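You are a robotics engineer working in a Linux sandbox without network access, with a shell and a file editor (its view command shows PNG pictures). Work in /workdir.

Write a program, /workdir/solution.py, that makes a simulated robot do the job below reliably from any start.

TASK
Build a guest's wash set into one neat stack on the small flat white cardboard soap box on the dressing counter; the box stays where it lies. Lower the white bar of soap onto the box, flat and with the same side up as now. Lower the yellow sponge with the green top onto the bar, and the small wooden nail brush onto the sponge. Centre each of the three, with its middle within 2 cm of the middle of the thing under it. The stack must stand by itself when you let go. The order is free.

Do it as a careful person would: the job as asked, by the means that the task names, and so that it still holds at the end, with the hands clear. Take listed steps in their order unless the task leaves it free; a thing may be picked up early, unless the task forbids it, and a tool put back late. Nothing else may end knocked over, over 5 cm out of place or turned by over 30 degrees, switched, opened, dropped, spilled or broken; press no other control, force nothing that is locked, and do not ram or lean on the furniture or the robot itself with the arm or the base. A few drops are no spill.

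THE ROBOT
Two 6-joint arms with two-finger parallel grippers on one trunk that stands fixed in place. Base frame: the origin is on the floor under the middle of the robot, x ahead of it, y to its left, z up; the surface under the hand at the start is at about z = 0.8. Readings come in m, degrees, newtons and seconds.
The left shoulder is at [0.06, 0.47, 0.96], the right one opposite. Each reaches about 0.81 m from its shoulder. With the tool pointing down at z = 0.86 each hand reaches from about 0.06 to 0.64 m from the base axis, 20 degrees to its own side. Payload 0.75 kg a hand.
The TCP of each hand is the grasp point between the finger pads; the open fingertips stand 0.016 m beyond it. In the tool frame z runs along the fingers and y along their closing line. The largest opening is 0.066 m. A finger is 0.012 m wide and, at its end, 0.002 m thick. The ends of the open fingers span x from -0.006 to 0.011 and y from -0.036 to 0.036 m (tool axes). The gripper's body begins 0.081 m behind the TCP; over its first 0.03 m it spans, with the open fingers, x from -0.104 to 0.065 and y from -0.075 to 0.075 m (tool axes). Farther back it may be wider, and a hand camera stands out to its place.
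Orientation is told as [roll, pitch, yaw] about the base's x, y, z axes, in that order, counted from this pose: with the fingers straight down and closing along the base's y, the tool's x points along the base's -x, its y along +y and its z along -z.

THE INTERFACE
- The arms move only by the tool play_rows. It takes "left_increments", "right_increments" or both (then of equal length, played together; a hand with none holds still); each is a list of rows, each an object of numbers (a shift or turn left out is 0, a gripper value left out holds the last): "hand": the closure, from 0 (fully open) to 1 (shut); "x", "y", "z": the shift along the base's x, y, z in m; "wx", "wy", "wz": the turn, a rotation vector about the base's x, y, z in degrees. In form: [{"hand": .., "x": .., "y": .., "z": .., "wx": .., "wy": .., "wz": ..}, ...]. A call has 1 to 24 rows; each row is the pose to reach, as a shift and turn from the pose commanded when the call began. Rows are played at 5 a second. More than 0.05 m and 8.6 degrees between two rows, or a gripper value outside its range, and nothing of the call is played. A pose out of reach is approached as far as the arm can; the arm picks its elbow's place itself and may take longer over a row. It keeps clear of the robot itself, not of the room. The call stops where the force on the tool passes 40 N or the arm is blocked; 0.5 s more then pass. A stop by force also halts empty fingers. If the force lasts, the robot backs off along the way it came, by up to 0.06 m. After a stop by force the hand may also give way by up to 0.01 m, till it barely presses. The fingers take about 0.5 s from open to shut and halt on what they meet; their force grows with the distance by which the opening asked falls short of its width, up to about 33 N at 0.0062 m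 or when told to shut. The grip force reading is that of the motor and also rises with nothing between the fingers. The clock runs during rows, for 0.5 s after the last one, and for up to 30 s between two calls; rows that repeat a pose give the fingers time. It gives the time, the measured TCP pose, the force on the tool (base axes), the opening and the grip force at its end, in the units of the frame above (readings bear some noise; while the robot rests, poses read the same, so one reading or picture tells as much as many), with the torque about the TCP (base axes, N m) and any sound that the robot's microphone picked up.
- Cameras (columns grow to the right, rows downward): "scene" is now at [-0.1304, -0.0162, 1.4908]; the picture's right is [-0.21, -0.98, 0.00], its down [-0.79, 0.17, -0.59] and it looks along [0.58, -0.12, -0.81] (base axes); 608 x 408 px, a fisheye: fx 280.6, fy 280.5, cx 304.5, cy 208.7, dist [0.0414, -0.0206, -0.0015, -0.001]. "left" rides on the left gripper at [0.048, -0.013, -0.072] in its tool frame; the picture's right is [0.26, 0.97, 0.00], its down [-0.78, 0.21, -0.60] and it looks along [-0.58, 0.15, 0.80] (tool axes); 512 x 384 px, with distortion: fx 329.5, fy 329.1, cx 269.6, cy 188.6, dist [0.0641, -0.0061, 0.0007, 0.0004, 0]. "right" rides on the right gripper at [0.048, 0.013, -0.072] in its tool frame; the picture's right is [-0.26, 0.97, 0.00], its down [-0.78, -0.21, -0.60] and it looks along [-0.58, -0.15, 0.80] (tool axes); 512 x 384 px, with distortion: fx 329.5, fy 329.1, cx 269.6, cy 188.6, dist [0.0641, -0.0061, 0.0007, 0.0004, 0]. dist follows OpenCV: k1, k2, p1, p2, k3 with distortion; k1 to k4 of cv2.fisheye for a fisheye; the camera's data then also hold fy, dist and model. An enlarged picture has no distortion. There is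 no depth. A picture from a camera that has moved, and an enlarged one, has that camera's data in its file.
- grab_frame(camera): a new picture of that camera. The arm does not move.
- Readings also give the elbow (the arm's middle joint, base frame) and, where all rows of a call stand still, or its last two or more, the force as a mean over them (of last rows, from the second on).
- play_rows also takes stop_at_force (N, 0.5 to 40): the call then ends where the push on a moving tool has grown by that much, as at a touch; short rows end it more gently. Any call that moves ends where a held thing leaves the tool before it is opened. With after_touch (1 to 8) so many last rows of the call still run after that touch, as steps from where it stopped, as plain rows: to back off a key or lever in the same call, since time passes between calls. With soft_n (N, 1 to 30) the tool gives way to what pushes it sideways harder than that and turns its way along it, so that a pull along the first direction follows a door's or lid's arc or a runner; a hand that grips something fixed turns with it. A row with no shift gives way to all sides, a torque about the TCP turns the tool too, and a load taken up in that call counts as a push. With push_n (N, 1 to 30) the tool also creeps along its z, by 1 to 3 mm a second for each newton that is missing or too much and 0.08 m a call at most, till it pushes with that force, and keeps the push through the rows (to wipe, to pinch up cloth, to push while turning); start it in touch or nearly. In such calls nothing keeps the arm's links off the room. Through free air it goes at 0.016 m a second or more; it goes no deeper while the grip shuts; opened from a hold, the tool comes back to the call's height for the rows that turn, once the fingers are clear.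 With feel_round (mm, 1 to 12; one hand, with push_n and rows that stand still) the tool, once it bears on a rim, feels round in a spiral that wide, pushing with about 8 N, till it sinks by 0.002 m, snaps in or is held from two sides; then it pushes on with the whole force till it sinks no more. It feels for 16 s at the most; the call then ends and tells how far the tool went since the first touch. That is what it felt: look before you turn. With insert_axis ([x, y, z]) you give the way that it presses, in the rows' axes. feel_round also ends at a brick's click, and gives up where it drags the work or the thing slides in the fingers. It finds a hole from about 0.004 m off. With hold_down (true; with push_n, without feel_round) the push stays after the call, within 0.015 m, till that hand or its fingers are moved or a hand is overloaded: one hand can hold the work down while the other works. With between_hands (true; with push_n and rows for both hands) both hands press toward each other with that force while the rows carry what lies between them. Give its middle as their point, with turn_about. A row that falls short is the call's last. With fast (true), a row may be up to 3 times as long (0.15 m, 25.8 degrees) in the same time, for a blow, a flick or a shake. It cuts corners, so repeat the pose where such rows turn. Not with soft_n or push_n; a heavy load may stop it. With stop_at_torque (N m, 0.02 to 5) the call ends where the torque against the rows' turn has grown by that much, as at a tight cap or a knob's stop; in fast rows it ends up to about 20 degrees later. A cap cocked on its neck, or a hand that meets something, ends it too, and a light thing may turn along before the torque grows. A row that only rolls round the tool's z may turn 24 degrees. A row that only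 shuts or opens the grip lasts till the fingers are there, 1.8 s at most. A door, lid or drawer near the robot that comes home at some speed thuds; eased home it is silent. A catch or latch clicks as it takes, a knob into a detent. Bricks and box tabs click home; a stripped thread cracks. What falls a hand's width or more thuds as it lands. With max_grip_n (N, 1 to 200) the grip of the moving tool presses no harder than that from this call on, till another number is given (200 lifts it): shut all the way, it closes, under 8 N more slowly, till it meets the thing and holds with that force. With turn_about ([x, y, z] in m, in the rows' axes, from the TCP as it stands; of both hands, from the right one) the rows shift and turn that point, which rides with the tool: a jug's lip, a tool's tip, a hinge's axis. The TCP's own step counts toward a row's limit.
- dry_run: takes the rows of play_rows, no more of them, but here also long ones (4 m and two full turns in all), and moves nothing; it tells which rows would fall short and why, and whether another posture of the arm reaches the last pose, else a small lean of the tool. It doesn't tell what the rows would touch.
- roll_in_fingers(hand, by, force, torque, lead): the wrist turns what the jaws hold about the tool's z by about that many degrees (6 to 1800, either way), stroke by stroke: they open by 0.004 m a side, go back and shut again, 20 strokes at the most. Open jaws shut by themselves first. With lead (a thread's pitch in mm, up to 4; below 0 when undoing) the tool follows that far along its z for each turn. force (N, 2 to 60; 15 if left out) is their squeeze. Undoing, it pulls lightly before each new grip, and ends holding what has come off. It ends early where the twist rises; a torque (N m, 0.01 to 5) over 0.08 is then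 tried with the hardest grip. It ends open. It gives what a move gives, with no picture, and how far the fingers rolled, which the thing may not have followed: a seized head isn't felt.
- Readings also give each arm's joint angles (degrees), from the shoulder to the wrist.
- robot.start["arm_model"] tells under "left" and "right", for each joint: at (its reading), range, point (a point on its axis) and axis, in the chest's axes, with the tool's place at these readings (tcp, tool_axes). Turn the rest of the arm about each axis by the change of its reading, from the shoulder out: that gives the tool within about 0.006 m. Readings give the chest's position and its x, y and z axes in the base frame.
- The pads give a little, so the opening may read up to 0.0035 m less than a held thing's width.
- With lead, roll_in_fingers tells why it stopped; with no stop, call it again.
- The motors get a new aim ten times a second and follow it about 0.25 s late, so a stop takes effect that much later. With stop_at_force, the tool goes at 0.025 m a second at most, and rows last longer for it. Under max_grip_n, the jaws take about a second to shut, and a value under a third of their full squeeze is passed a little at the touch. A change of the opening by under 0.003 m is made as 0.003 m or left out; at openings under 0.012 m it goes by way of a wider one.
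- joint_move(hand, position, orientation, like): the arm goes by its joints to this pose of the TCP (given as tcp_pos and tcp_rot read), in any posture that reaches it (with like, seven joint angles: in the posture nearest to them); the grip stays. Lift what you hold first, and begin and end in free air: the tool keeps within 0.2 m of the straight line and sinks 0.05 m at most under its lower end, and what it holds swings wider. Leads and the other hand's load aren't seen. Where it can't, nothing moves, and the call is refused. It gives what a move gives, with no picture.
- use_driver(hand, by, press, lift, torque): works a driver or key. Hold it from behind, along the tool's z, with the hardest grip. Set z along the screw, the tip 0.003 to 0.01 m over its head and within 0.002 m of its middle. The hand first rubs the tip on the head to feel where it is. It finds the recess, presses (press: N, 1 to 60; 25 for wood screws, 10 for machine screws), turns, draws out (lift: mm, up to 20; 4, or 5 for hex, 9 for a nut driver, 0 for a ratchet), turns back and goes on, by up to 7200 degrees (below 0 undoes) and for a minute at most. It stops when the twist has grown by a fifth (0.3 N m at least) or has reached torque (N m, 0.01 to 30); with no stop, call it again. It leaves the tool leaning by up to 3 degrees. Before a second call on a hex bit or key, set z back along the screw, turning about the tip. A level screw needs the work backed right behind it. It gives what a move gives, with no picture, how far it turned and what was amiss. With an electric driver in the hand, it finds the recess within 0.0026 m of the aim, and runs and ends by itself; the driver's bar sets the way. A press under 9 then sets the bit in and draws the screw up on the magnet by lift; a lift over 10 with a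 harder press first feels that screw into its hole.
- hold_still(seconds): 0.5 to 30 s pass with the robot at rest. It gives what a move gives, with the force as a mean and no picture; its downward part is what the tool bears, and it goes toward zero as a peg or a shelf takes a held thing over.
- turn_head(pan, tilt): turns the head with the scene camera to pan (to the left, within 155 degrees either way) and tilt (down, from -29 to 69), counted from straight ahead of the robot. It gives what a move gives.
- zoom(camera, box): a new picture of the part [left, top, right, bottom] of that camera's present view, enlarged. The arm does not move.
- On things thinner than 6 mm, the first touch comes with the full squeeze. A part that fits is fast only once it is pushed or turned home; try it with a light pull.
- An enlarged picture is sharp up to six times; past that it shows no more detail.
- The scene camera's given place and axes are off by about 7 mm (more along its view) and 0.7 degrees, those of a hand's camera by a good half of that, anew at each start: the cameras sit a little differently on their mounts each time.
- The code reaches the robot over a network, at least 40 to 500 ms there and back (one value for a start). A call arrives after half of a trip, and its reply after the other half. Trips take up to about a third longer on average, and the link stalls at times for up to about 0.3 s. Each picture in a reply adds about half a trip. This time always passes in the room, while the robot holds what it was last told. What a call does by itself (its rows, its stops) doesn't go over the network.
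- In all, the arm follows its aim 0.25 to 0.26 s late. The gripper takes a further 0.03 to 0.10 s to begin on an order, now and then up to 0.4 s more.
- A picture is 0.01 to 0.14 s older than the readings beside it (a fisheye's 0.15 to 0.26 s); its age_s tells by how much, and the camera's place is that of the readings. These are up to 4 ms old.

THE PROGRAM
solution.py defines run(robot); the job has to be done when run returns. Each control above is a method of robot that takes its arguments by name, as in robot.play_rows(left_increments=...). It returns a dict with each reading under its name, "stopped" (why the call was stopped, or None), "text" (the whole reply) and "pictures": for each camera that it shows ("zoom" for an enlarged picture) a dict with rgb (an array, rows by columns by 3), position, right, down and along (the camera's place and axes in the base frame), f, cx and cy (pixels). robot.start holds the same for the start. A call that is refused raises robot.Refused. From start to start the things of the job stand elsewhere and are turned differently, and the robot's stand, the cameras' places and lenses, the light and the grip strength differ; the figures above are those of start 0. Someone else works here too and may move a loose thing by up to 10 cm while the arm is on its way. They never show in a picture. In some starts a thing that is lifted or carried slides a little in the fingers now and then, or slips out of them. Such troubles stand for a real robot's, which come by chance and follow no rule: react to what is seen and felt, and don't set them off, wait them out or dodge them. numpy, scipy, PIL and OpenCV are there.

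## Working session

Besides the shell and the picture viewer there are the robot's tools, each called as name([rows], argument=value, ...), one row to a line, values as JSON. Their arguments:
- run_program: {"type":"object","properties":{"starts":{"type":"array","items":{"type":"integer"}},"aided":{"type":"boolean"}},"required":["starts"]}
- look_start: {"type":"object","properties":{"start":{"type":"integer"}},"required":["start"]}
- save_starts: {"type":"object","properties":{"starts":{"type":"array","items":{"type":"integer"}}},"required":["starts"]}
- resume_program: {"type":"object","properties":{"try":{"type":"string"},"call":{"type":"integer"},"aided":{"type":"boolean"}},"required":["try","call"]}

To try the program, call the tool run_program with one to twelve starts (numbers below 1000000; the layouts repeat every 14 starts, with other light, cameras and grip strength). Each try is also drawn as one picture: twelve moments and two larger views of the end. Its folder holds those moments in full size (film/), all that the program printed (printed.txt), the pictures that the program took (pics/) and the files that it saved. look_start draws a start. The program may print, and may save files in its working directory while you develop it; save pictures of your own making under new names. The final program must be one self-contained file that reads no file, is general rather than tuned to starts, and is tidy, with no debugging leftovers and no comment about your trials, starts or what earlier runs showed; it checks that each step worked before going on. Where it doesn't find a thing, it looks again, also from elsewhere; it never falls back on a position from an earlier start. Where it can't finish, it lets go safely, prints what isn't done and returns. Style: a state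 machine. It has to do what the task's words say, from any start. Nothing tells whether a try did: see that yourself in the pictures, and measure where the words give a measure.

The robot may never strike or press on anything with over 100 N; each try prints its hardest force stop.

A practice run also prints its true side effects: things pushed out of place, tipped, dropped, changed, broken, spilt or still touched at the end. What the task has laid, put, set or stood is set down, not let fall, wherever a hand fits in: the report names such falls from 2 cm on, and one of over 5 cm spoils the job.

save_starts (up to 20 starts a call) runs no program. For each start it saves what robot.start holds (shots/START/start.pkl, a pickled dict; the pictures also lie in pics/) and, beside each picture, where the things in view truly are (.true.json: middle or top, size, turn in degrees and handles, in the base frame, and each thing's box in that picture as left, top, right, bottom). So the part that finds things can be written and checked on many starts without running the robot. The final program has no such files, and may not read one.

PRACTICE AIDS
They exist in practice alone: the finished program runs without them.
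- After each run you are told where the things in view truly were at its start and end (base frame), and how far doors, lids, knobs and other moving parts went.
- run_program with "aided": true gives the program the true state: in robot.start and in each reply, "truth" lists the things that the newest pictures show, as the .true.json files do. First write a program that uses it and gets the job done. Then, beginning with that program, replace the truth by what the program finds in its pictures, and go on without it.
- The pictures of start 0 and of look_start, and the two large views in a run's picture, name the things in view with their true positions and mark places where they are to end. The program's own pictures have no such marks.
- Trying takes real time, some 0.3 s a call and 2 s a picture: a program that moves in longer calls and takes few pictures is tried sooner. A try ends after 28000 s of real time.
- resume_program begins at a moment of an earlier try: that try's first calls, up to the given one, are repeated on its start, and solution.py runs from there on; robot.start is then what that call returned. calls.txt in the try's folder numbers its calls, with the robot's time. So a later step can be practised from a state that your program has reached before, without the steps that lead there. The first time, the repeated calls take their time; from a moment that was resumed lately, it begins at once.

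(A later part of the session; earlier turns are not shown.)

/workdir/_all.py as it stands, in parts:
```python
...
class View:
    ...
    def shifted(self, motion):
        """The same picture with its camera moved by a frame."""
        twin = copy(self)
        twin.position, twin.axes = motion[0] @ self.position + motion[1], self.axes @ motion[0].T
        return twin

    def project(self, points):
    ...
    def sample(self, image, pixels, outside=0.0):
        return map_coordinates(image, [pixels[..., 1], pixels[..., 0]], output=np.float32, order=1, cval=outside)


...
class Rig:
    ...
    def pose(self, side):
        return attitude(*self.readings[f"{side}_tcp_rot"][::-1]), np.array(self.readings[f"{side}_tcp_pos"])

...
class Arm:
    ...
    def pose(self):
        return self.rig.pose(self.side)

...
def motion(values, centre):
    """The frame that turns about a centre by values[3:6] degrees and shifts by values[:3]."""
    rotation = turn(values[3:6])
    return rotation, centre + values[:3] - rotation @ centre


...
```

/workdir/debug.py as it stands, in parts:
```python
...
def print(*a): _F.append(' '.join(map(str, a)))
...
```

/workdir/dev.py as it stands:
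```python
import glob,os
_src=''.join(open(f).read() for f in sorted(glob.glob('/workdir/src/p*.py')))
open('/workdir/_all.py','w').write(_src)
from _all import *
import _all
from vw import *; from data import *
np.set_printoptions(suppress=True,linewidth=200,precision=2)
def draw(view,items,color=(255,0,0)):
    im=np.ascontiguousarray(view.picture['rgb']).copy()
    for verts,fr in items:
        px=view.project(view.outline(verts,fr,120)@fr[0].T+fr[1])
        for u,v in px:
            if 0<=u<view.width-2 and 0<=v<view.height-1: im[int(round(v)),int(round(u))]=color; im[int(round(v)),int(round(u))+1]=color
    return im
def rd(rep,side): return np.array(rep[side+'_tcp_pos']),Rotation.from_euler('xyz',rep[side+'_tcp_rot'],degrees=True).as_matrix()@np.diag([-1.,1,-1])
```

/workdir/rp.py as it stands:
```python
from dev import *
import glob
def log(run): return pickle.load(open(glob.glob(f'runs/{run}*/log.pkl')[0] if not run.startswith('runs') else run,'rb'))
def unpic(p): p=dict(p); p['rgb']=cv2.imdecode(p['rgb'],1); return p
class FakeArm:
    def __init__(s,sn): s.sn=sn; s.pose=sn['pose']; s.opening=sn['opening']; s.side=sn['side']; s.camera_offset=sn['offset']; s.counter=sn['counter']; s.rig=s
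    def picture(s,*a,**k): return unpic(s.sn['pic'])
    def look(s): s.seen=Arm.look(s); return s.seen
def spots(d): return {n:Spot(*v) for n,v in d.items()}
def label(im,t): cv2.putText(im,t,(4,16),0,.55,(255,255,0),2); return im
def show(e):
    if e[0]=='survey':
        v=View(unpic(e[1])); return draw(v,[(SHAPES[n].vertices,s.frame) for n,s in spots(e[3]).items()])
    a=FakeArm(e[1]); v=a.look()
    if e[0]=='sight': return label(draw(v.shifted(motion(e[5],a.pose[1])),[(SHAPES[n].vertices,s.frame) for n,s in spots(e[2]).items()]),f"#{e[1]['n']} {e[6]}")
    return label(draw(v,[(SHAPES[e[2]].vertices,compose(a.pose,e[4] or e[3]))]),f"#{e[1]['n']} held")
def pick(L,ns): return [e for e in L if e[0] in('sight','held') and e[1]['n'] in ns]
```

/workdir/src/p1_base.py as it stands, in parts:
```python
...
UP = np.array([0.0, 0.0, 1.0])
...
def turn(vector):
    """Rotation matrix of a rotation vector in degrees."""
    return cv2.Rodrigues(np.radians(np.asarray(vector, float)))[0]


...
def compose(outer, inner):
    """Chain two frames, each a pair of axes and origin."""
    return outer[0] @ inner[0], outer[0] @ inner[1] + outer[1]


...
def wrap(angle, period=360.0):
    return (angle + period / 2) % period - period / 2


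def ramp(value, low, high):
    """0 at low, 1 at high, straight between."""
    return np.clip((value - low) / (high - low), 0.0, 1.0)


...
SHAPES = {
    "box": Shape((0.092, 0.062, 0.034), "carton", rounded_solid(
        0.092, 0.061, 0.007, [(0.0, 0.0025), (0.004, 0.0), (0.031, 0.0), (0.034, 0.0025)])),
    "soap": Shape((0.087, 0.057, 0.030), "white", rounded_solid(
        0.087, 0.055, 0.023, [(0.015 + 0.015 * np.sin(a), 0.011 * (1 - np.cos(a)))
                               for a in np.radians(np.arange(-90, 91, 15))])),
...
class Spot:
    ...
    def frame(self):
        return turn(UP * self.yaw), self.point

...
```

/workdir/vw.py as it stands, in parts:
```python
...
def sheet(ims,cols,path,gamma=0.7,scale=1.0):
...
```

```bash
cd /workdir && cat > sm.py <<'E'
import sys,glob,re
for r in sys.argv[1:]:
    f=glob.glob(f'runs/{r}*/log.txt')[0]; print('==',f); out=''
    for l in open(f):
        l=re.sub(r'\s+',' ',l.rstrip()).replace('[ ','[').replace(' ]',']').replace('. ',' ').replace('.]',']')
        if l.startswith(' MOVE'): out+='\n'+l[6:].replace(',800,',',')
        elif l.startswith(' hand'): out+=' |'+re.sub(r'hand |yaw |tilt |w 0','',l)
        elif l.startswith(' at '): out+=' |'+l
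        elif l.startswith(' stack') : out+=' => '+l[6:]
        elif not l.startswith(' '): out+=' !! '+l[:60]
    print(out)
E
python sm.py 016_start28 016_start30 016_start31; python sm.py 016_start29 | head -9
```

```text
== runs/016_start28/log.txt
 => 
soap left 0 28 (487,10,y179) (498,181,834,y75) | grasp #56 [1.4 -1.5 -1.9] 1 2 .0532 | carry #60 [-0.9 -8.3 8.6] 1 4 .0532 | at [0.7 -0.7 2.2] [1.1 -0 1.8] | down #72 [0.1 -7.4 9] 2 5 .0532 =>  soap(2,-1,32,y1,t0)
sponge left 45 12 (376,222,y180) (495,180,864,y76) | grasp #129 [-1.4 -0.2 3.8] 0 +7 .0378 | carry #133 [3.5 -5.3 9.1] 3 +7 .0378 | at [0.8 -0.6 -1] [-0.1 -2 0.8] | down #142 [4.7 -4.7 6.9] 3 +4 .0378 =>  soap(2,-1,32,y1,t0) sponge(-3,0,31,y-4,t+0)
brush left 0 20 (354,15,y179) (498,181,896,y71) | grasp #200 [-0.3 0.2 -0.4] 0 1 .0352 !! CARRY: a move was stopped: stopped in row 8 (left hand): the =>  soap(2,-1,32,y1,t0) sponge(-3,0,31,y-4,t+0)
brush left 0 28 (384,77,y-126) (498,181,896,y71) | grasp #256 [1 0.2 -0.7] 0 1 .035 | carry #259 [3.1 -3.9 10.6] 0 2 .035 | at [-0.3 -0.2 -2] [3 -2 6.3] | down #269 [2.8 -3.9 11] -3 5 .035 =>  soap(2,-1,32,y1,t0) sponge(-3,1,30,y-5,t+2) brush(-0,1,33,y1,t4) !! The stack stands.
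== runs/016_start30/log.txt
 => 
brush right 0 10 (432,-28,y180) (355,20,y-90) | grasp #42 [-0.6 -0.8 -0.5] 0 1 .0354 | carry #46 [-3.7 -0.1 2] 0 4 .035 | at [-1.4 -0.4 6.9] [-0.1 -0.8 -0.9] | down #54 [-3.5 0.1 2.4] 0 2 .035 => 
soap right 0 20 (417,-95,y-179) (445,-10,y-90) | grasp #93 [-0.1 0.2 0.3] 0 1 .0527 | carry #97 [-3.9 0.1 1.2] 0 3 .0527 | at [0.4 -0.4 2.6] [-0.1 -0.6 -0.5] | down #110 [-3.9 0.3 1.5] 0 2 .0527 => 
soap left 0 28 (445,-10,y88) (503,125,834,y104) | grasp #173 [-0 2.2 0.2] 0 0 .053 | carry #175 [1.5 2.4 1.2] -1 3 .053 | at [0.6 -0.1 3.3] [0.6 -0.9 0.5] | down #189 [1.8 2.2 1.2] 0 1 .053 =>  soap(0,0,32,y1,t0)
sponge left -45 12 (337,225,y0) (503,125,864,y105) !! AIM: the soap has moved =>  soap(0,0,32,y1,t0)
sponge left -45 12 (337,225,y0) (503,126,864,y105) | grasp #252 [1.2 0.2 1] 2 +3 .0394 | carry #254 [-3.7 -3.1 0.9] 2 +3 .0394 | at [-0.6 1 -1.6] [0.4 -0.4 2.2] | down #261 [-3.4 -3 -0.1] 2 +2 .0394 =>  soap(0,0,32,y1,t0) sponge(6,6,30,y2,t+5)
brush left 0 20 (351,20,y87) (498,130,896,y106) | grasp #312 [0.5 0.3 0.1] 0 1 .035 | carry #314 [1.5 0.1 0.4] -1 1 .035 | at [-0.7 0.2 -1.4] [0.4 -2.2 1.8] | down #327 [1.9 1 -0.3] -1 2 .035 =>  soap(0,1,32,y1,t0) sponge(5,5,30,y-1,t+3) brush(2,1,33,y2,t9) !! The stack stands.
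== runs/016_start31/log.txt
 => 
soap right 0 28 (489,-88,y180) (325,125,y-90) | grasp #39 [-1 -1.9 -0.3] 1 1 .0533 | carry #43 [-8.3 -4.9 -1.1] 0 2 .0533 | at [0.8 1.4 2.7] [-0.1 -0 -0.3] | down #55 [-8.9 -4.4 -1.5] 0 1 .0529 => 
soap left 0 20 (328,127,y-89) (427,134,834,y104) !! APPROACH: the soap has moved => 
soap left 0 10 (338,214,y89) (427,134,834,y-76) | grasp #146 [0.1 0.6 -0.1] -1 1 .0536 | carry #149 [3.4 -3.5 3.3] -4 1 .0536 | at [-0.4 0 2.5] [-0.2 1 -1.1] | down #159 [4.1 -2.4 3.3] -3 0 .0536 =>  soap(-1,1,32,y1,t0)
sponge left 45 12 (397,27,y180) (370,275,y75) | grasp #198 [1.6 -0.3 -0.7] -3 +4 .0382 | carry #202 [2.2 0.5 -8.6] 2 +3 .0382 | at [0.1 0.3 -5.3] [0.7 -1.4 1.3] | down #215 [1.1 -1.6 -9.8] 1 +1 .0382 =>  soap(-1,1,32,y1,t0)
sponge left -45 12 (378,275,y76) (424,133,864,y104) | grasp #267 [5.5 1.3 2.8] -7 +4 .0302 | carry #269 [5.7 3.1 0.1] -10 +3 .0302 | at [-0.9 -0.7 -1.3] [0.5 0.4 2.2] | down #278 [5.4 2.4 -0.6] -8 +2 .0302 =>  soap(-1,1,32,y1,t0) sponge(1,-7,31,y-5,t+0)
brush right 0 20 (359,-123,y-0) (385,-25,y165) | grasp #315 [-0.4 -0.7 0] 0 1 .0349 | carry #318 [5.2 6.9 4.4] 0 1 .0349 | at [1.1 1.5 1.5] [0.1 0.1 0.1] | down #331 [5.3 7.7 3.6] 1 0 .0349 =>  soap(-1,1,32,y1,t0) sponge(1,-7,31,y-5,t+0)
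brush left 0 20 (391,-27,y166) (426,132,896,y99) | grasp #392 [0.4 -0.9 -0.6] 0 1 .0349 | carry #396 [3 6 -6.7] -2 3 .0349 | at [-2.3 1.2 -0.5] [0.6 -2 2.5] | down #411 [3.1 5.9 -6.2] -2 3 .0349 =>  soap(-1,1,32,y1,t0) sponge(-22,8,30,y-60,t+1) brush(20,-15,33,y55,t1) !! The stack stands.
== runs/016_start29/log.txt
 => 
soap left 0 28 (401,-45,y180) (490,138,834,y80) | grasp #55 [0.3 -0.8 -0.3] 0 1 .0535 | carry #59 [2.3 -7.4 6.8] -3 5 .0535 | at [0.8 -0.7 3.2] [0.6 -0.3 1] | down #72 [2.7 -6.5 6.8] -2 1 .0535 =>  soap(1,0,32,y0,t0)
sponge left -45 12 (320,244,y-0) (486,139,864,y-99) | grasp #125 [0.1 0.5 0.3] -1 +4 .037 | carry #127 [0.5 6.6 -2.9] -3 +3 .037 | at [-0 0.5 -3.7] [-0.6 -0.1 -2] | down #135 [1 6.9 -3.7] -3 +2 .037 =>  soap(1,0,32,y0,t0) sponge(-0,2,31,y-1,t+2)
brush right 0 20 (434,-111,y179) (355,-40,y-90) | grasp #174 [-0.8 1.3 0.5] 0 1 .035 | carry #178 [-9.6 -10 -5.1] 1 2 .035 | at [-0.2 0.1 0] [-0.3 -0.7 -1.1] | down #190 [-10.1 -9.8 -4.6] 0 1 .035 =>  soap(1,0,32,y0,t0) sponge(-0,2,31,y-1,t+2)
brush left 0 20 (353,-34,y93) (488,137,896,y78) | grasp #245 [-0.5 -1.4 -0.5] 1 1 .035 | carry #247 [-3 -3.8 0.4] 1 2 .035 | at [-0.5 -0.2 -1.5] [0.8 -1.2 2.3] | down #256 [-2.6 -3.4 0.5] 1 4 .035 =>  soap(1,0,32,y0,t0) sponge(-1,12,30,y4,t+1) brush(2,-17,33,y-5,t2)
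brush left 0 20 (483,138,896,y77) (355,-40,y90) !! GRASP: a move was stopped: stopped in row 3 (left hand): the =>  soap(1,-3,32,y0,t11)
sponge left -45 12 (441,154,y-138) (485,139,864,y-100) !! APPROACH: the sponge is not where it was =>  soap(1,-3,32,y0,t11) !! SEARCH: the left hand fell short =>  soap(1,-3,32,y0,t11)
sponge left 45 12 (419,164,y-98) (482,153,864,y79) !! APPROACH: the sponge has moved =>  soap(1,-3,32,y0,t11)
```

```bash
cd /workdir && cat > tl.py <<'E'
from rp import *
import sys
L=log(sys.argv[1]); a,b=int(sys.argv[2]),int(sys.argv[3]); side=sys.argv[4] if len(sys.argv)>4 else 'left'
for e in L:
    if e[0]=='call' and a<=e[1]<=b and e[2]!='grab_frame':
        r=e[4]; T=e[6]; p=np.array(r[side+'_tcp_pos'])*1e3
        print(e[1],e[2][:4],f"{r['clock']:.0f}s",p.round(1),f"lag {p[2]-e[5][side][1][2]*1e3:.1f} w{r[side+'_gripper_width']*1e3:.0f} Fz{r[side+'_ft_force'][2]}",' '.join(f"{n[:3]}({c[0]*1e3:.0f},{c[1]*1e3:.0f},{c[2]*1e3:.0f},y{y:.0f},t{t})" for n,(c,y,t) in T.items() if n!='box'))
E
python tl.py 016_start29 246 266; python tl.py 016_start31 395 420
```

```text
246 play 293s [489.  145.7 966.3] lag 81.4 w35 Fz-5.6 soa(489,144,849,y-100,t0) spo(502,144,878,y-96,t+5) bru(488,144,952,y80,t2)
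248 play 295s [489.8 146.4 951.7] lag -23.1 w35 Fz6.1 soa(489,144,849,y-100,t0) spo(502,144,878,y-96,t+5) bru(489,144,937,y80,t2)
249 play 296s [491.2 146.9 944.6] lag -10.2 w35 Fz1.7 soa(489,144,849,y-100,t0) spo(502,144,878,y-96,t+5) bru(490,145,930,y80,t2)
250 play 297s [491.4 146.3 936.4] lag -11.4 w35 Fz4.5 soa(489,144,849,y-100,t0) spo(502,144,878,y-96,t+5) bru(490,144,922,y80,t3)
251 play 298s [491.9 146.  933.7] lag -6.5 w35 Fz5.3 soa(489,144,849,y-100,t0) spo(502,144,878,y-96,t+5) bru(491,144,919,y80,t2)
252 play 299s [490.7 146.2 929.9] lag -8.4 w35 Fz-0.5 soa(489,144,849,y-100,t0) spo(502,144,878,y-96,t+5) bru(489,144,915,y79,t3)
253 play 300s [490.6 146.3 927.4] lag -9.0 w35 Fz-3.1 soa(489,144,849,y-100,t0) spo(503,144,878,y-96,t+3) bru(489,144,913,y79,t3)
254 play 301s [491.6 145.6 926.5] lag -7.8 w35 Fz-2.2 soa(489,144,849,y-100,t0) spo(504,143,878,y-96,t+2) bru(490,144,912,y79,t3)
255 play 302s [491.9 145.3 925.9] lag -6.4 w35 Fz6.8 soa(489,144,849,y-100,t0) spo(504,143,877,y-96,t+3) bru(490,143,911,y80,t3)
256 play 303s [490.8 145.8 925.3] lag -4.9 w35 Fz-1.2 soa(489,144,849,y-100,t0) spo(504,143,877,y-96,t+2) bru(489,144,911,y80,t4)
257 play 304s [491.1 146.9 921.4] lag -6.7 w48 Fz-2.8 soa(489,144,849,y-100,t0) spo(502,143,879,y-96,t+1) bru(487,144,913,y79,t4)
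258 play 306s [491.  147.  921.4] lag -6.7 w48 Fz-0.6 soa(489,144,849,y-100,t0) spo(501,143,879,y-96,t+1) bru(485,144,913,y79,t2)
259 play 307s [490.8 145.5 922.2] lag -13.9 w48 Fz-1.6 soa(489,144,849,y-100,t0) spo(501,143,879,y-96,t+1) bru(484,144,913,y79,t2)
260 play 308s [491.6 146.7 922.8] lag -21.4 w48 Fz-6.6 soa(489,144,849,y-100,t0) spo(501,143,879,y-96,t+1) bru(485,144,913,y79,t2)
261 play 309s [491.7 146.2 931.2] lag -20.5 w48 Fz-6.1 soa(489,144,849,y-100,t0) spo(501,143,879,y-96,t+1) bru(484,144,913,y79,t2)
262 play 310s [490.9 146.9 938.4] lag -21.4 w48 Fz-8.4 soa(489,144,849,y-100,t0) spo(501,143,879,y-96,t+1) bru(484,144,912,y79,t2)
263 play 311s [491.1 147.4 949.9] lag -17.7 w48 Fz-9.8 soa(489,144,849,y-100,t0) spo(501,143,879,y-96,t+1) bru(484,144,912,y79,t2)
264 play 313s [491.3 147.  966.4] lag -13.1 w48 Fz4.0 soa(489,144,849,y-100,t0) spo(501,143,879,y-96,t+1) bru(484,144,912,y79,t2)
265 play 317s [ 300.5  420.8 1036. ] lag 44.3 w48 Fz3.9 soa(489,144,849,y-100,t0) spo(501,143,879,y-96,t+1) bru(484,144,912,y79,t2)
266 turn 318s [ 300.1  421.  1035.6] lag -4.4 w48 Fz4.0 soa(489,144,849,y-100,t0) spo(501,143,879,y-96,t+1) bru(484,144,912,y79,t2)
395 play 569s [431.2 135.3 944.1] lag -10.4 w35 Fz-0.7 soa(434,139,849,y-75,t0) spo(438,161,878,y-136,t+9) bru(431,139,937,y99,t3)
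397 play 571s [431.7 135.5 932.9] lag -34.1 w35 Fz1.8 soa(434,139,849,y-75,t0) spo(438,161,878,y-136,t+9) bru(432,139,925,y99,t2)
398 play 572s [431.6 135.6 932.8] lag -14.2 w35 Fz1.3 soa(434,139,849,y-75,t0) spo(438,161,878,y-136,t+9) bru(432,139,925,y99,t2)
399 play 574s [433.2 136.  932.5] lag -14.6 w35 Fz2.1 soa(434,139,849,y-75,t0) spo(438,161,878,y-136,t+9) bru(434,140,925,y100,t2)
400 play 575s [433.1 135.2 932.7] lag -10.7 w35 Fz1.9 soa(434,139,849,y-75,t0) spo(438,161,878,y-136,t+9) bru(433,139,925,y100,t2)
401 play 576s [432.9 135.3 932.4] lag -7.6 w35 Fz2.5 soa(434,139,849,y-75,t0) spo(438,161,878,y-136,t+9) bru(433,139,925,y100,t2)
402 play 577s [432.3 135.3 931.8] lag -6.1 w35 Fz2.0 soa(434,139,849,y-75,t0) spo(438,161,878,y-136,t+9) bru(433,139,924,y100,t2)
403 play 578s [432.2 135.3 931.4] lag -4.5 w35 Fz6.0 soa(434,139,849,y-75,t0) spo(438,161,878,y-136,t+9) bru(432,139,924,y100,t2)
404 play 580s [431.5 135.8 928.4] lag -5.5 w35 Fz3.4 soa(434,139,849,y-75,t0) spo(438,161,878,y-136,t+9) bru(432,139,921,y100,t2)
405 play 581s [431.5 135.8 928. ] lag -3.9 w35 Fz6.8 soa(434,139,849,y-75,t0) spo(438,161,878,y-136,t+9) bru(432,139,920,y100,t2)
406 play 582s [431.1 135.9 924.7] lag -5.2 w35 Fz2.5 soa(434,139,849,y-75,t0) spo(438,161,878,y-136,t+9) bru(431,139,917,y100,t3)
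407 play 583s [430.9 136.5 921.9] lag -6.0 w35 Fz0.7 soa(434,139,849,y-75,t0) spo(438,162,879,y-135,t+5) bru(431,140,914,y99,t3)
408 play 584s [430.4 136.3 920.6] lag -5.3 w35 Fz3.5 soa(434,139,849,y-75,t0) spo(438,162,879,y-135,t+3) bru(431,140,913,y99,t3)
409 play 585s [429.9 136.7 918.9] lag -5.0 w35 Fz1.1 soa(433,139,849,y-75,t0) spo(437,163,878,y-134,t+2) bru(430,140,911,y99,t3)
410 play 587s [430.1 136.6 918.6] lag -3.3 w35 Fz5.0 soa(434,139,849,y-75,t0) spo(437,163,878,y-134,t+2) bru(430,140,911,y99,t3)
411 play 588s [430.1 136.5 918.5] lag -1.4 w35 Fz1.3 soa(434,139,849,y-75,t0) spo(437,163,878,y-134,t+2) bru(430,140,911,y99,t3)
412 play 590s [430.1 136.3 918.5] lag -5.4 w48 Fz1.3 soa(434,139,849,y-75,t0) spo(436,162,879,y-135,t+1) bru(427,139,912,y100,t1)
413 play 591s [429.6 136.8 918.2] lag -5.7 w48 Fz-3.0 soa(434,139,849,y-75,t0) spo(436,162,879,y-135,t+1) bru(427,139,912,y100,t1)
414 play 592s [430.3 136.  918.6] lag -13.4 w48 Fz-3.2 soa(434,139,849,y-75,t0) spo(436,162,879,y-135,t+1) bru(427,139,912,y100,t1)
415 play 594s [430.4 135.4 924.9] lag -15.3 w48 Fz-2.3 soa(434,139,849,y-75,t0) spo(436,162,879,y-135,t+1) bru(427,139,912,y100,t1)
416 play 595s [430.2 136.7 932. ] lag -16.2 w48 Fz-3.9 soa(434,139,849,y-75,t0) spo(436,162,879,y-135,t+1) bru(427,139,912,y100,t1)
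417 play 597s [430.  135.6 943.4] lag -12.4 w48 Fz-5.7 soa(434,139,849,y-75,t0) spo(436,162,879,y-135,t+1) bru(427,139,912,y100,t1)
418 play 598s [430.5 136.4 956.6] lag -11.2 w48 Fz-4.8 soa(434,139,849,y-75,t0) spo(436,162,879,y-135,t+1) bru(427,139,912,y100,t1)
419 play 602s [ 303.   422.2 1034.8] lag 55.3 w48 Fz3.7 soa(434,139,849,y-75,t0) spo(436,162,879,y-135,t+1) bru(427,139,912,y100,t1)
420 turn 603s [ 302.7  422.4 1034.6] lag -5.4 w48 Fz3.7 soa(434,139,849,y-75,t0) spo(436,162,879,y-135,t+1) bru(427,139,912,y100,t1)
```

```bash
cd /workdir && cat > tr.py <<'E'
from rp import *
import sys
def trace(run,n='sponge'):
    L=log(run); last=None; out=[]
    for e in L:
        if e[0]=='call' and n in e[6] and e[6][n][0][2]>.87 and e[4]['left_gripper_width']>.045 or e[0]=='call' and last is not None:
            c,y,t=e[6][n]; s=e[6]['soap']; d=(c-s[0])@turn(UP*s[1])*1e3
            if last is None or np.abs(d-last[0]).max()>1.9 or abs(y-last[1])>3:
                out.append(f"#{e[1]} {e[4]['clock']:.0f}s ({d[0]:.0f},{d[1]:.0f},{d[2]:.0f}) y{wrap(y-s[1],180):.0f} {t}"); last=(d,y)
    print(run,' | '.join(out[:22]))
for r in sys.argv[1:]: trace(r)
E
python tr.py 016_start28 016_start29 016_start30 016_start31; grep -n "^ AIM\|^ APPR" runs/016_start29/log.txt | sed -n 6,8p;  grep -n "^ AIM\|^ APPR" runs/016_start31/log.txt | tail -3
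```

```text
016_start28 #143 224s (-3,0,31) y-4 +0 | #269 424s (-3,0,29) y-6 +1
016_start29 #136 161s (-0,2,31) y-1 +2 | #246 293s (-2,13,29) y4 +5 | #254 301s (-2,15,29) y4 +2 | #257 304s (-1,13,30) y4 +1 | #292 345s (5,-64,-9) y5 +24 | #293 347s (4,-63,-10) y1 +23
016_start30 #262 390s (6,6,30) y2 +5 | #265 394s (6,6,30) y2 +5 | #319 468s (6,6,30) y-0 +3 | #325 475s (5,5,30) y-2 +0 | #328 481s (5,5,30) y-1 +3 | #332 486s (5,5,30) y-1 +3
016_start31 #279 401s (1,-7,31) y-5 +0 | #393 563s (-20,10,29) y-61 +9 | #409 585s (-22,10,29) y-59 +2 | #412 590s (-22,8,30) y-60 +1
96: AIM #202 t 244.9
102: APPROACH #218 t 264.9
127: APPROACH #267 t 317.9
139: APPROACH #288 t 414.5
164: AIM #343 t 493.3
170: APPROACH #359 t 515.5
```

```bash
cd /workdir && python - <<'E'
from rp import *
for run,a,b,c in (('016_start29',212,221,246),('016_start31',353,362,393)):
    L=log(run); prev=None
    for e in L:
        if e[0]!='call': continue
        if (a<=e[1]<=b or c-3<=e[1]<=c+1) and e[2]=='play_rows':
            rows=e[3]['left_increments']; cmd=e[5]['left'][1]
            P=np.array([[r['x'],r['y'],r['z']] for r in rows])+cmd
            print(e[1],np.array(e[4]['left_tcp_pos'])*1e3,e[4]['left_tcp_rot'],e[6]['sponge'][0]*1e3, ' '.join(f"({p[0]*1e3:.0f},{p[1]*1e3:.0f},{p[2]*1e3:.0f})" for p in (P if len(P)>5 else P[-1:])))
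    print()
E
```

```text
212 [491.4 147.6 939.9] [5.2, 20.2, 82.6] [491. 144. 880.] (495,145,947)
214 [492.3 146.9 940.9] [5.1, 20.5, 82.8] [491. 144. 880.] (495,145,955)
215 [492.1 147.3 941.6] [5.2, 20.5, 82.7] [491. 144. 880.] (494,146,963)
216 [492.3 147.4 943.3] [5.0, 20.6, 82.7] [491. 144. 880.] (493,146,971)
217 [490.8 147.2 953.4] [4.5, 21.0, 82.4] [491. 144. 880.] (492,147,979)
218 [491.1 147.3 963.7] [3.4, 21.4, 81.9] [491. 144. 880.] (492,147,991)
219 [491.1 147.5 964.4] [3.3, 21.5, 81.9] [491. 144. 880.] (492,147,991)
220 [350.  -28.7 903.8] [0.7, 19.0, 92.8] [491. 144. 880.] (492,147,991) (482,133,985) (471,119,979) (460,105,973) (450,91,967) (439,77,961) (428,63,955) (418,49,949) (407,36,943) (396,22,937) (385,8,931) (375,-6,925) (364,-20,919) (353,-34,913) (353,-34,913)
243 [357.  -26.2 842.1] [4.3, 18.3, 96.0] [491. 144. 880.] (362,-32,874)
244 [356.2 -25.9 853.5] [4.4, 18.6, 96.4] [491. 144. 880.] (361,-31,885)
246 [489.  145.7 966.3] [6.2, 18.6, 83.3] [502. 144. 878.] (361,-31,885) (371,-18,892) (381,-4,899) (391,9,906) (396,16,928) (401,23,950) (411,36,953) (421,50,953) (431,63,953) (441,77,953) (451,91,953) (461,104,954) (471,118,961) (481,132,968) (491,146,975) (491,146,975)

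354 [431.4 135.6 936.1] [-3.0, 16.0, 93.1] [428. 136. 880.] (432,133,947)
355 [432.6 135.2 936.1] [-3.5, 16.0, 92.7] [428. 136. 880.] (434,133,955)
356 [432.2 135.1 937.6] [-3.6, 16.1, 92.7] [428. 136. 880.] (434,133,963)
357 [432.7 135.8 946.9] [-4.4, 16.6, 92.8] [428. 136. 880.] (434,134,971)
358 [432.8 135.1 955.6] [-5.0, 17.5, 92.5] [428. 136. 880.] (434,134,979)
359 [432.9 135.6 966.1] [-6.1, 18.1, 92.2] [428. 136. 880.] (434,135,991)
360 [432.8 135.6 966.8] [-6.1, 18.2, 92.1] [428. 136. 880.] (434,135,991)
361 [301.  135.7 952.2] [-4.4, 20.8, -32.3] [428. 136. 880.] (434,135,991) (422,126,989) (410,119,987) (398,113,985) (386,108,983) (374,104,981) (363,102,979) (352,102,977) (342,102,975) (332,103,973) (324,106,971) (317,109,969) (311,112,967) (307,116,965) (304,121,963) (302,125,961) (301,129,959) (302,133,957)
362 [397.6  36.8 938. ] [-2.1, 19.9, -164.9] [428. 136. 880.] (304,137,955) (307,140,953) (311,141,951) (317,143,949) (323,142,948) (329,141,948) (336,139,948) (344,135,948) (352,130,948) (359,124,948) (366,116,948) (373,107,948) (380,97,947) (385,86,947) (390,74,947) (394,61,947) (396,47,946) (398,32,946)
390 [395.2 -31.8 841.8] [-6.1, 21.8, 156.5] [428. 136. 880.] (398,-37,876)
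391 [394.7 -30.3 849.5] [-6.1, 21.8, 156.9] [428. 136. 880.] (398,-35,884)
393 [331.5 131.1 927.6] [-6.1, 22.7, -85.9] [438. 161. 878.] (398,-35,884) (401,-19,886) (403,-3,888) (403,4,911) (404,12,934) (403,27,945) (400,42,947) (397,56,948) (393,69,948) (387,81,948) (381,92,948) (374,101,948) (367,110,948) (360,117,948) (352,122,948) (345,127,948) (338,130,948) (331,132,948)
394 [371.3 101.6 932.7] [-2.5, 16.1, 47.9] [438. 161. 878.] (325,133,948) (320,132,948) (315,131,948) (312,129,948) (309,127,948) (308,123,948) (307,120,948) (308,116,948) (310,112,948) (314,109,950) (318,106,950) (323,103,950) (330,100,950) (337,99,950) (345,98,950) (354,98,950) (364,99,952) (373,101,955)
```

```bash
cd /workdir && python tl.py 016_start29 283 294 | cut -c1-170; python tl.py 016_start28 198 205| cut -c1-170; grep -A12 "^ APPROACH #267" runs/016_start29/log.txt; grep -B1 -A8 "^ AIM #19" runs/016_start30/log.txt | head -24
```

```text
283 play 335s [486.7 147.7 933.9] lag -13.4 w48 Fz1.4 soa(489,144,849,y-100,t0) spo(501,143,879,y-96,t+1) bru(484,144,912,y79,t2)
285 play 336s [486.  147.2 927.5] lag -11.5 w48 Fz4.8 soa(489,144,849,y-100,t0) spo(501,143,879,y-96,t+1) bru(484,144,912,y79,t2)
287 play 338s [485.6 147.  925. ] lag -6.3 w35 Fz-0.7 soa(489,144,849,y-100,t0) spo(501,143,879,y-96,t+0) bru(484,144,912,y79,t1)
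288 play 339s [485.2 147.2 925.2] lag -6.1 w35 Fz-2.4 soa(489,144,849,y-100,t0) spo(501,143,879,y-96,t+1) bru(484,144,913,y79,t1)
289 play 341s [485.4 147.2 925.8] lag -13.5 w35 Fz-4.9 soa(489,144,849,y-100,t0) spo(501,143,879,y-96,t+1) bru(484,144,913,y79,t1)
290 play 342s [486.1 146.3 928.9] lag -18.5 w35 Fz-5.5 soa(489,144,849,y-100,t0) spo(503,143,878,y-96,t+5) bru(485,143,917,y79,t1)
291 play 343s [486.3 146.5 936.2] lag -19.3 w35 Fz-5.0 soa(489,144,849,y-100,t0) spo(503,143,878,y-95,t+5) bru(485,144,924,y79,t1)
292 play 345s [485.5 145.9 947.4] lag 0.0 w0 Fz-0.4 soa(486,145,849,y-100,t11) spo(422,151,840,y-95,t+24) bru(393,171,817,y67,t0)
293 play 347s [485.4 145.8 947.5] lag 0.1 w48 Fz-0.4 soa(486,145,849,y-100,t11) spo(423,152,839,y-99,t+23) bru(393,171,817,y67,t0)
294 play 348s [485.3 145.9 946.7] lag -0.7 w48 Fz1.8 soa(486,145,849,y-100,t11) spo(423,152,839,y-99,t+23) bru(393,171,817,y67,t0)
198 play 308s [346.2  15.5 832.9] lag -19.8 w35 Fz-6.0 soa(482,171,849,y-103,t0) spo(483,174,880,y-107,t+0) bru(345,7,827,y0,t1)
199 play 310s [346.4  15.8 840. ] lag -20.5 w35 Fz-6.7 soa(482,171,849,y-103,t0) spo(483,174,880,y-107,t+0) bru(345,7,834,y1,t1)
201 play 313s [377.9 103.4 864.9] lag 0.0 w0 Fz-0.6 soa(482,171,849,y-103,t0) spo(483,174,880,y-107,t+0) bru(372,69,817,y55,t0)
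202 play 315s [377.5 103.5 865.1] lag 0.2 w48 Fz-2.0 soa(482,171,849,y-103,t0) spo(483,174,880,y-107,t+0) bru(372,69,817,y55,t0)
203 play 317s [377.4 103.2 865.3] lag 0.4 w48 Fz-4.8 soa(482,171,849,y-103,t0) spo(483,174,880,y-107,t+0) bru(372,69,817,y55,t0)
204 play 318s [378.9 103.  868.1] lag -4.8 w48 Fz-5.1 soa(482,171,849,y-103,t0) spo(483,174,880,y-107,t+0) bru(372,69,817,y55,t0)
205 play 320s [378.6 103.5 874.4] lag -6.6 w48 Fz-7.1 soa(482,171,849,y-103,t0) spo(483,174,880,y-107,t+0) bru(372,69,817,y55,t0)
 APPROACH #267 t 317.9
   #270 brush [0.99, 0.55] t [-5.1 -9.6 -0.8] w [ 0.3 -4.1 -3.4] z 1002
   #272 brush [0.99] t [-5.3 -9.9 -1. ] w [ 0.5 -4.5 -3.3] z 1002
   #274 brush [1.0] t [ -4.5 -10.1  -1.1] w [ 0.5 -4.7 -3.5] z 972
   #276 brush [1.0] t [ -4.6 -10.1  -1.2] w [ 0.5 -4.7 -3.5] z 971
   #278 brush [0.99] t [-4.1 -9.8 -1.2] w [ 0.5 -4.7 -3.5] z 965
   #280 brush [1.0] t [ -3.9 -10.2  -1.4] w [ 0.5 -4.7 -3.6] z 951
   #282 brush [1.0] t [-3.3 -9.9 -1.1] w [ 0.5 -4.7 -3.7] z 941
   #284 brush [1.0] t [-2.9 -9.6 -1.8] w [ 0.5 -4.7 -3.7] z 934
   #286 brush [1.0] t [-2.6 -9.6 -1.8] w [ 0.5 -4.7 -3.8] z 928
 GRASP #286 t 336.1
GRASP: a move was stopped: stopped in row 3 (left hand): the held thing left the tool; the commanded pose is now the measured one
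 RECOVER #292 t 345.1
```

```bash
cd /workdir && for r in 016_start30 016_start31; do grep -A22 "MOVE sponge" runs/$r/log.txt | grep -v "^ [A-Z]*R*VEY\|^ RE\|^ PLAN\|seen\|stack" | tail -42 | cut -c1-90; done; python - <<'E'
from rp import *
def show(e):
    a=FakeArm(e[1]); v=a.look()
    if e[0]=='sight': return label(draw(v.shifted(motion(e[5],a.pose[1])),[(SHAPES[n].vertices,s.frame) for n,s in spots(e[2]).items()]),f"#{e[1]['n']} {e[6]}")
    return label(draw(v,[(SHAPES[e[2]].vertices,compose(a.pose,e[3]))]),f"#{e[1]['n']} {e[4]}")
L=log('016_start30'); E=[e for e in L if e[0]=='sight' and tuple(e[2])==('box','soap')]
H=[e for e in L if e[0]=='pic' and e[2]=='sponge']+[e for e in log('016_start31') if e[0]=='pic' and e[2]=='sponge']
sheet([show(e) for e in (E[2],E[3],E[-3],E[-1],H[1],H[-1])],3,'v/a.png',0.9,1.0)
E
```

```text
 MOVE sponge left -45 12 (337,225,800,y0) (503,125,864,y105)
 AIM #200 t 295.8
   #203 soap [0.61] t [ 18.1 -10.4  -8.2] w [ 2.5  2.5 -0.7] z 949
   #205 soap [0.46] t [ 18.1 -10.4  -8.2] w [ 2.5  2.5 -0.7] z 940
AIM: the soap has moved
 MOVE sponge left -45 12 (337,225,800,y0) (503,126,864,y105)
 AIM #212 t 318.2
   #215 soap [0.59] t [20.9 -9.6 -3.2] w [ 1.7  2.7 -1.1] z 950
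   #217 soap [0.91] t [21.6 -9.4 -2.1] w [ 1.2  3.2 -1.1] z 936
   #219 soap [0.91] t [21.2 -9.1 -1.5] w [ 1.1  3.2 -1.3] z 909
   #221 soap [0.84] t [ 20.9 -11.   -1. ] w [ 1.1  3.2 -1.3] z 899
   #223 soap [0.85] t [ 21.3 -12.2  -0.2] w [ 1.1  3.2 -1.5] z 899
 APPROACH #227 t 340.1
   #230 sponge [1.0, 0.52] t [11.8 -7.6  4.7] w [-0.1  0.8 -0. ] z 899
   #232 sponge [1.0] t [11.4 -7.3  3.8] w [-0.4  0.5  0. ] z 894
   #234 sponge [1.0] t [11.3 -7.1  3.5] w [-0.5  0.4 -0.1] z 877
   #236 sponge [1.0] t [12.2 -7.2  3. ] w [-0.5  0.4 -0.1] z 864
   #238 sponge [1.0] t [12.5 -7.2  3. ] w [-0.5  0.4 -0.1] z 855
   #240 sponge [1.0] t [12.9 -7.1  2.7] w [-0.5  0.4 -0. ] z 845
   #242 sponge [1.0] t [12.9 -7.6  2.4] w [-0.5  0.4  0. ] z 835
   #244 sponge [1.0] t [13.1 -7.5  2.6] w [-0.5  0.4 -0. ] z 826
   #246 sponge [0.98] t [12.9 -7.7  2.6] w [-0.5  0.4 -0.1] z 816
 GRASP #246 t 363.0
   hand grasp #252 [1.2 0.2 1. ] yaw 2 tilt +3 w 0.0394
 CARRY #252 t 372.8
   hand carry #254 [-3.7 -3.1  0.9] yaw 2 tilt +3 w 0.0394
 LOWER #254 t 377.7
 MOVE sponge left 45 12 (397,27,800,y180) (370,275,800,y75)
 APPROACH #171 t 248.6
   #175 sponge [1.0, 0.74] t [-10.4   1.2  -1.4] w [-2.4  3.8  5.1] z 907
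   #177 sponge [1.0] t [-10.    1.6  -2.5] w [-2.3  3.5  5.1] z 910
   #179 sponge [1.0] t [-9.6  3.1 -3.8] w [-2.5  3.7  5.5] z 881
   #181 sponge [1.0] t [-10.5   0.8  -3.3] w [-2.5  3.7  5.6] z 868
   #183 sponge [1.0] t [-10.6   0.8  -4.2] w [-2.5  3.7  5.7] z 862
   #185 sponge [0.97] t [-11.    0.4  -4.9] w [-2.5  3.7  5.7] z 853
   #187 sponge [1.0] t [-11.1   0.2  -5.5] w [-2.5  3.7  5.7] z 844
   #189 sponge [1.0] t [-11.2  -0.1  -6.3] w [-2.5  3.7  5.8] z 835
   #191 sponge [0.86] t [-11.5  -0.3  -6.2] w [-2.5  3.7  5.8] z 826
 GRASP #191 t 275.3
   hand grasp #198 [ 1.6 -0.3 -0.7] yaw -3 tilt +4 w 0.0382
 CARRY #198 t 286.2
   hand carry #202 [ 2.2  0.5 -8.6] yaw 2 tilt +3 w 0.0382
 LOWER #202 t 297.5
   at [ 0.1  0.3 -5.3] [ 0.7 -1.4  1.3]
   hand down #215 [ 1.1 -1.6 -9.8] yaw 1 tilt +1 w 0.0382
   before soap(-1,1,32,y1,t0)
--
 MOVE sponge left -45 12 (378,275,800,y76) (424,133,864,y104)
 AIM #225 t 328.8
   #228 soap [0.69] t [ -5.3 -10.    0.9] w [-0.9  3.8  5.3] z 951
   #230 soap [0.62] t [-6.8 -9.9  0.8] w [-1.1  3.6  5.3] z 948
   #232 soap [0.88] t [-7.8 -7.8  3.5] w [-1.9  3.5  5. ] z 923
   #234 soap [0.9] t [-8.3 -7.4  1.8] w [-1.9  3.5  4.7] z 909
   #236 soap [0.98] t [-8.4 -7.   1.5] w [-1.9  3.5  4.9] z 898
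 APPROACH #242 t 352.8
   #245 sponge [1.0, 0.54] t [ -4.6 -10.    6.8] w [-2.7  3.1  6. ] z 899
   #247 sponge [1.0] t [ -5.4 -10.    5.8] w [-2.9  3.   6.2] z 894
   #249 sponge [1.0] t [-5.4 -9.6  5.4] w [-3.1  2.8  6.5] z 875
   #251 sponge [1.0] t [-6.  -8.1  2.4] w [-3.1  2.8  6.6] z 864
   #253 sponge [1.0] t [-5.8 -7.9  1.8] w [-3.1  2.8  6.9] z 856
   #255 sponge [1.0] t [-5.8 -7.6  1.3] w [-3.1  2.8  7. ] z 847
   #257 sponge [1.0] t [-5.8 -7.6  1.5] w [-3.1  2.8  7.1] z 835
   #259 sponge [1.0] t [-5.8 -7.2  1.5] w [-3.1  2.8  7.2] z 826
   #261 sponge [0.86] t [-6.  -7.1  1.3] w [-3.1  2.8  7.2] z 818
 GRASP #261 t 372.9
   hand grasp #267 [5.5 1.3 2.8] yaw -7 tilt +4 w 0.0302
 CARRY #267 t 383.0
   hand carry #269 [5.7 3.1 0.1] yaw -10 tilt +3 w 0.0302
 LOWER #269 t 387.0
```

View /workdir/v/a.png

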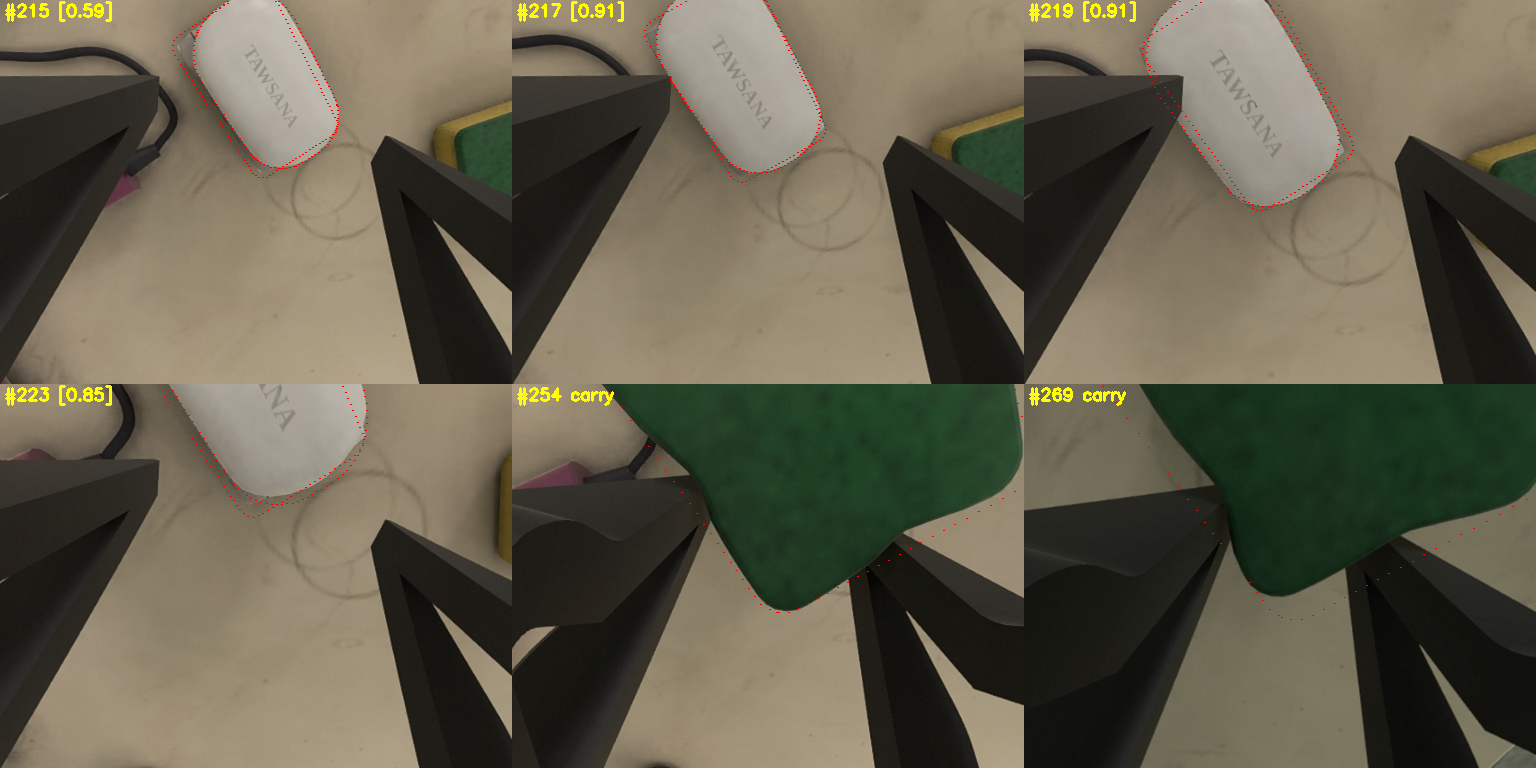

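```bash
cd /workdir && cat > t_ink.py <<'E'
from rp import *
def ink(view,frame,size=(0.066,0.03)):
    # top patch rectified at 0.25 mm
    u,v=np.meshgrid(np.arange(-size[0]/2,size[0]/2,.0004),np.arange(-size[1]/2,size[1]/2,.0004))
    P=np.stack([u,v,0*u+.0295],-1)@frame[0].T+frame[1]; px=view.project(P)
    L=view.sample(view.tones[2],px); ok=view.sample(view.hidden,px,1.0)<.01
    B=cv2.morphologyEx(L,cv2.MORPH_BLACKHAT,np.ones((9,9)))*ok
    return L,B,u,v,ok
ims=[]
for r in ['008_start3','008_start5','008_start7','016_start28','016_start29','016_start30','016_start31']:
    E=[e for e in log(r) if e[0]=='sight' and 'soap'==list(e[2])[-1]]
    for e in (E[1],E[4],[e for e in E if len(e[2])==2][1],[e for e in E if len(e[2])==2][2]):
        a=FakeArm(e[1]); v=a.look().shifted(motion(e[5],a.pose[1])); L,B,u,w,ok=ink(v,spots(e[2])['soap'].frame)
        M=ramp(B,.03,.06); c=np.array([(M*u).sum(),(M*w).sum()])/M.sum()
        print(r,len(e[2]),c*1e3,f'{np.percentile(B,97):.3f} {np.median(B):.3f} {M.sum()*.16:.0f} {ok.mean():.2f}',end=' | ')
        ims.append(np.uint8(np.clip(np.vstack([(L-np.median(L))*400+128,B*2000]),0,255)))
    print()
sheet(ims,8,'v/a.png',1.0,1.0)
E
python t_ink.py | sed 's/0.._start//g'
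```

```text
3 1 [ 0.36 -0.64] 0.087 0.004 131 1.00 | 3 1 [-0.75 -0.97] 0.104 0.005 148 1.00 | 3 2 [-3.61  3.1 ] 0.077 0.002 119 1.00 | 3 2 [-3.04  3.07] 0.092 0.002 134 1.00 | 
5 1 [-0.3   0.09] 0.086 0.004 130 1.00 | 5 1 [-0.65 -0.35] 0.094 0.005 139 1.00 | 5 2 [-0.15  0.51] 0.112 0.001 156 1.00 | 5 2 [-0.53  0.65] 0.119 0.001 155 1.00 | 
7 1 [2.59 0.94] 0.087 0.003 144 1.00 | 7 1 [-1.07  0.88] 0.096 0.004 146 1.00 | 7 2 [-2.47 -1.23] 0.081 0.002 140 1.00 | 7 2 [-0.47 -1.36] 0.079 0.002 139 1.00 | 
28 1 [-0.06 -0.5 ] 0.100 0.003 140 1.00 | 28 1 [-0.07 -0.6 ] 0.101 0.004 140 1.00 | 28 2 [ 0.72 -0.31] 0.091 0.004 140 1.00 | 28 2 [ 0.23 -0.31] 0.099 0.005 142 1.00 | 
29 1 [-0.82  0.65] 0.086 0.001 130 1.00 | 29 1 [-0.89  0.85] 0.090 0.002 130 1.00 | 29 2 [2.28 1.  ] 0.077 0.001 119 1.00 | 29 2 [0.91 0.21] 0.091 0.002 132 1.00 | 
30 1 [ 0.06 -0.52] 0.098 0.006 142 1.00 | 30 1 [ 0.35 -0.36] 0.119 0.009 152 1.00 | 30 2 [0.16 0.84] 0.094 0.001 135 0.99 | 30 2 [-1.68 -0.26] 0.090 0.001 132 1.00 | 
31 1 [1.77 0.03] 0.083 0.006 140 1.00 | 31 1 [0.69 0.17] 0.102 0.007 143 1.00 | 31 2 [0.85 1.54] 0.083 0.001 129 1.00 | 31 2 [ 0.04 -0.17] 0.094 0.002 140 1.00 | 
```

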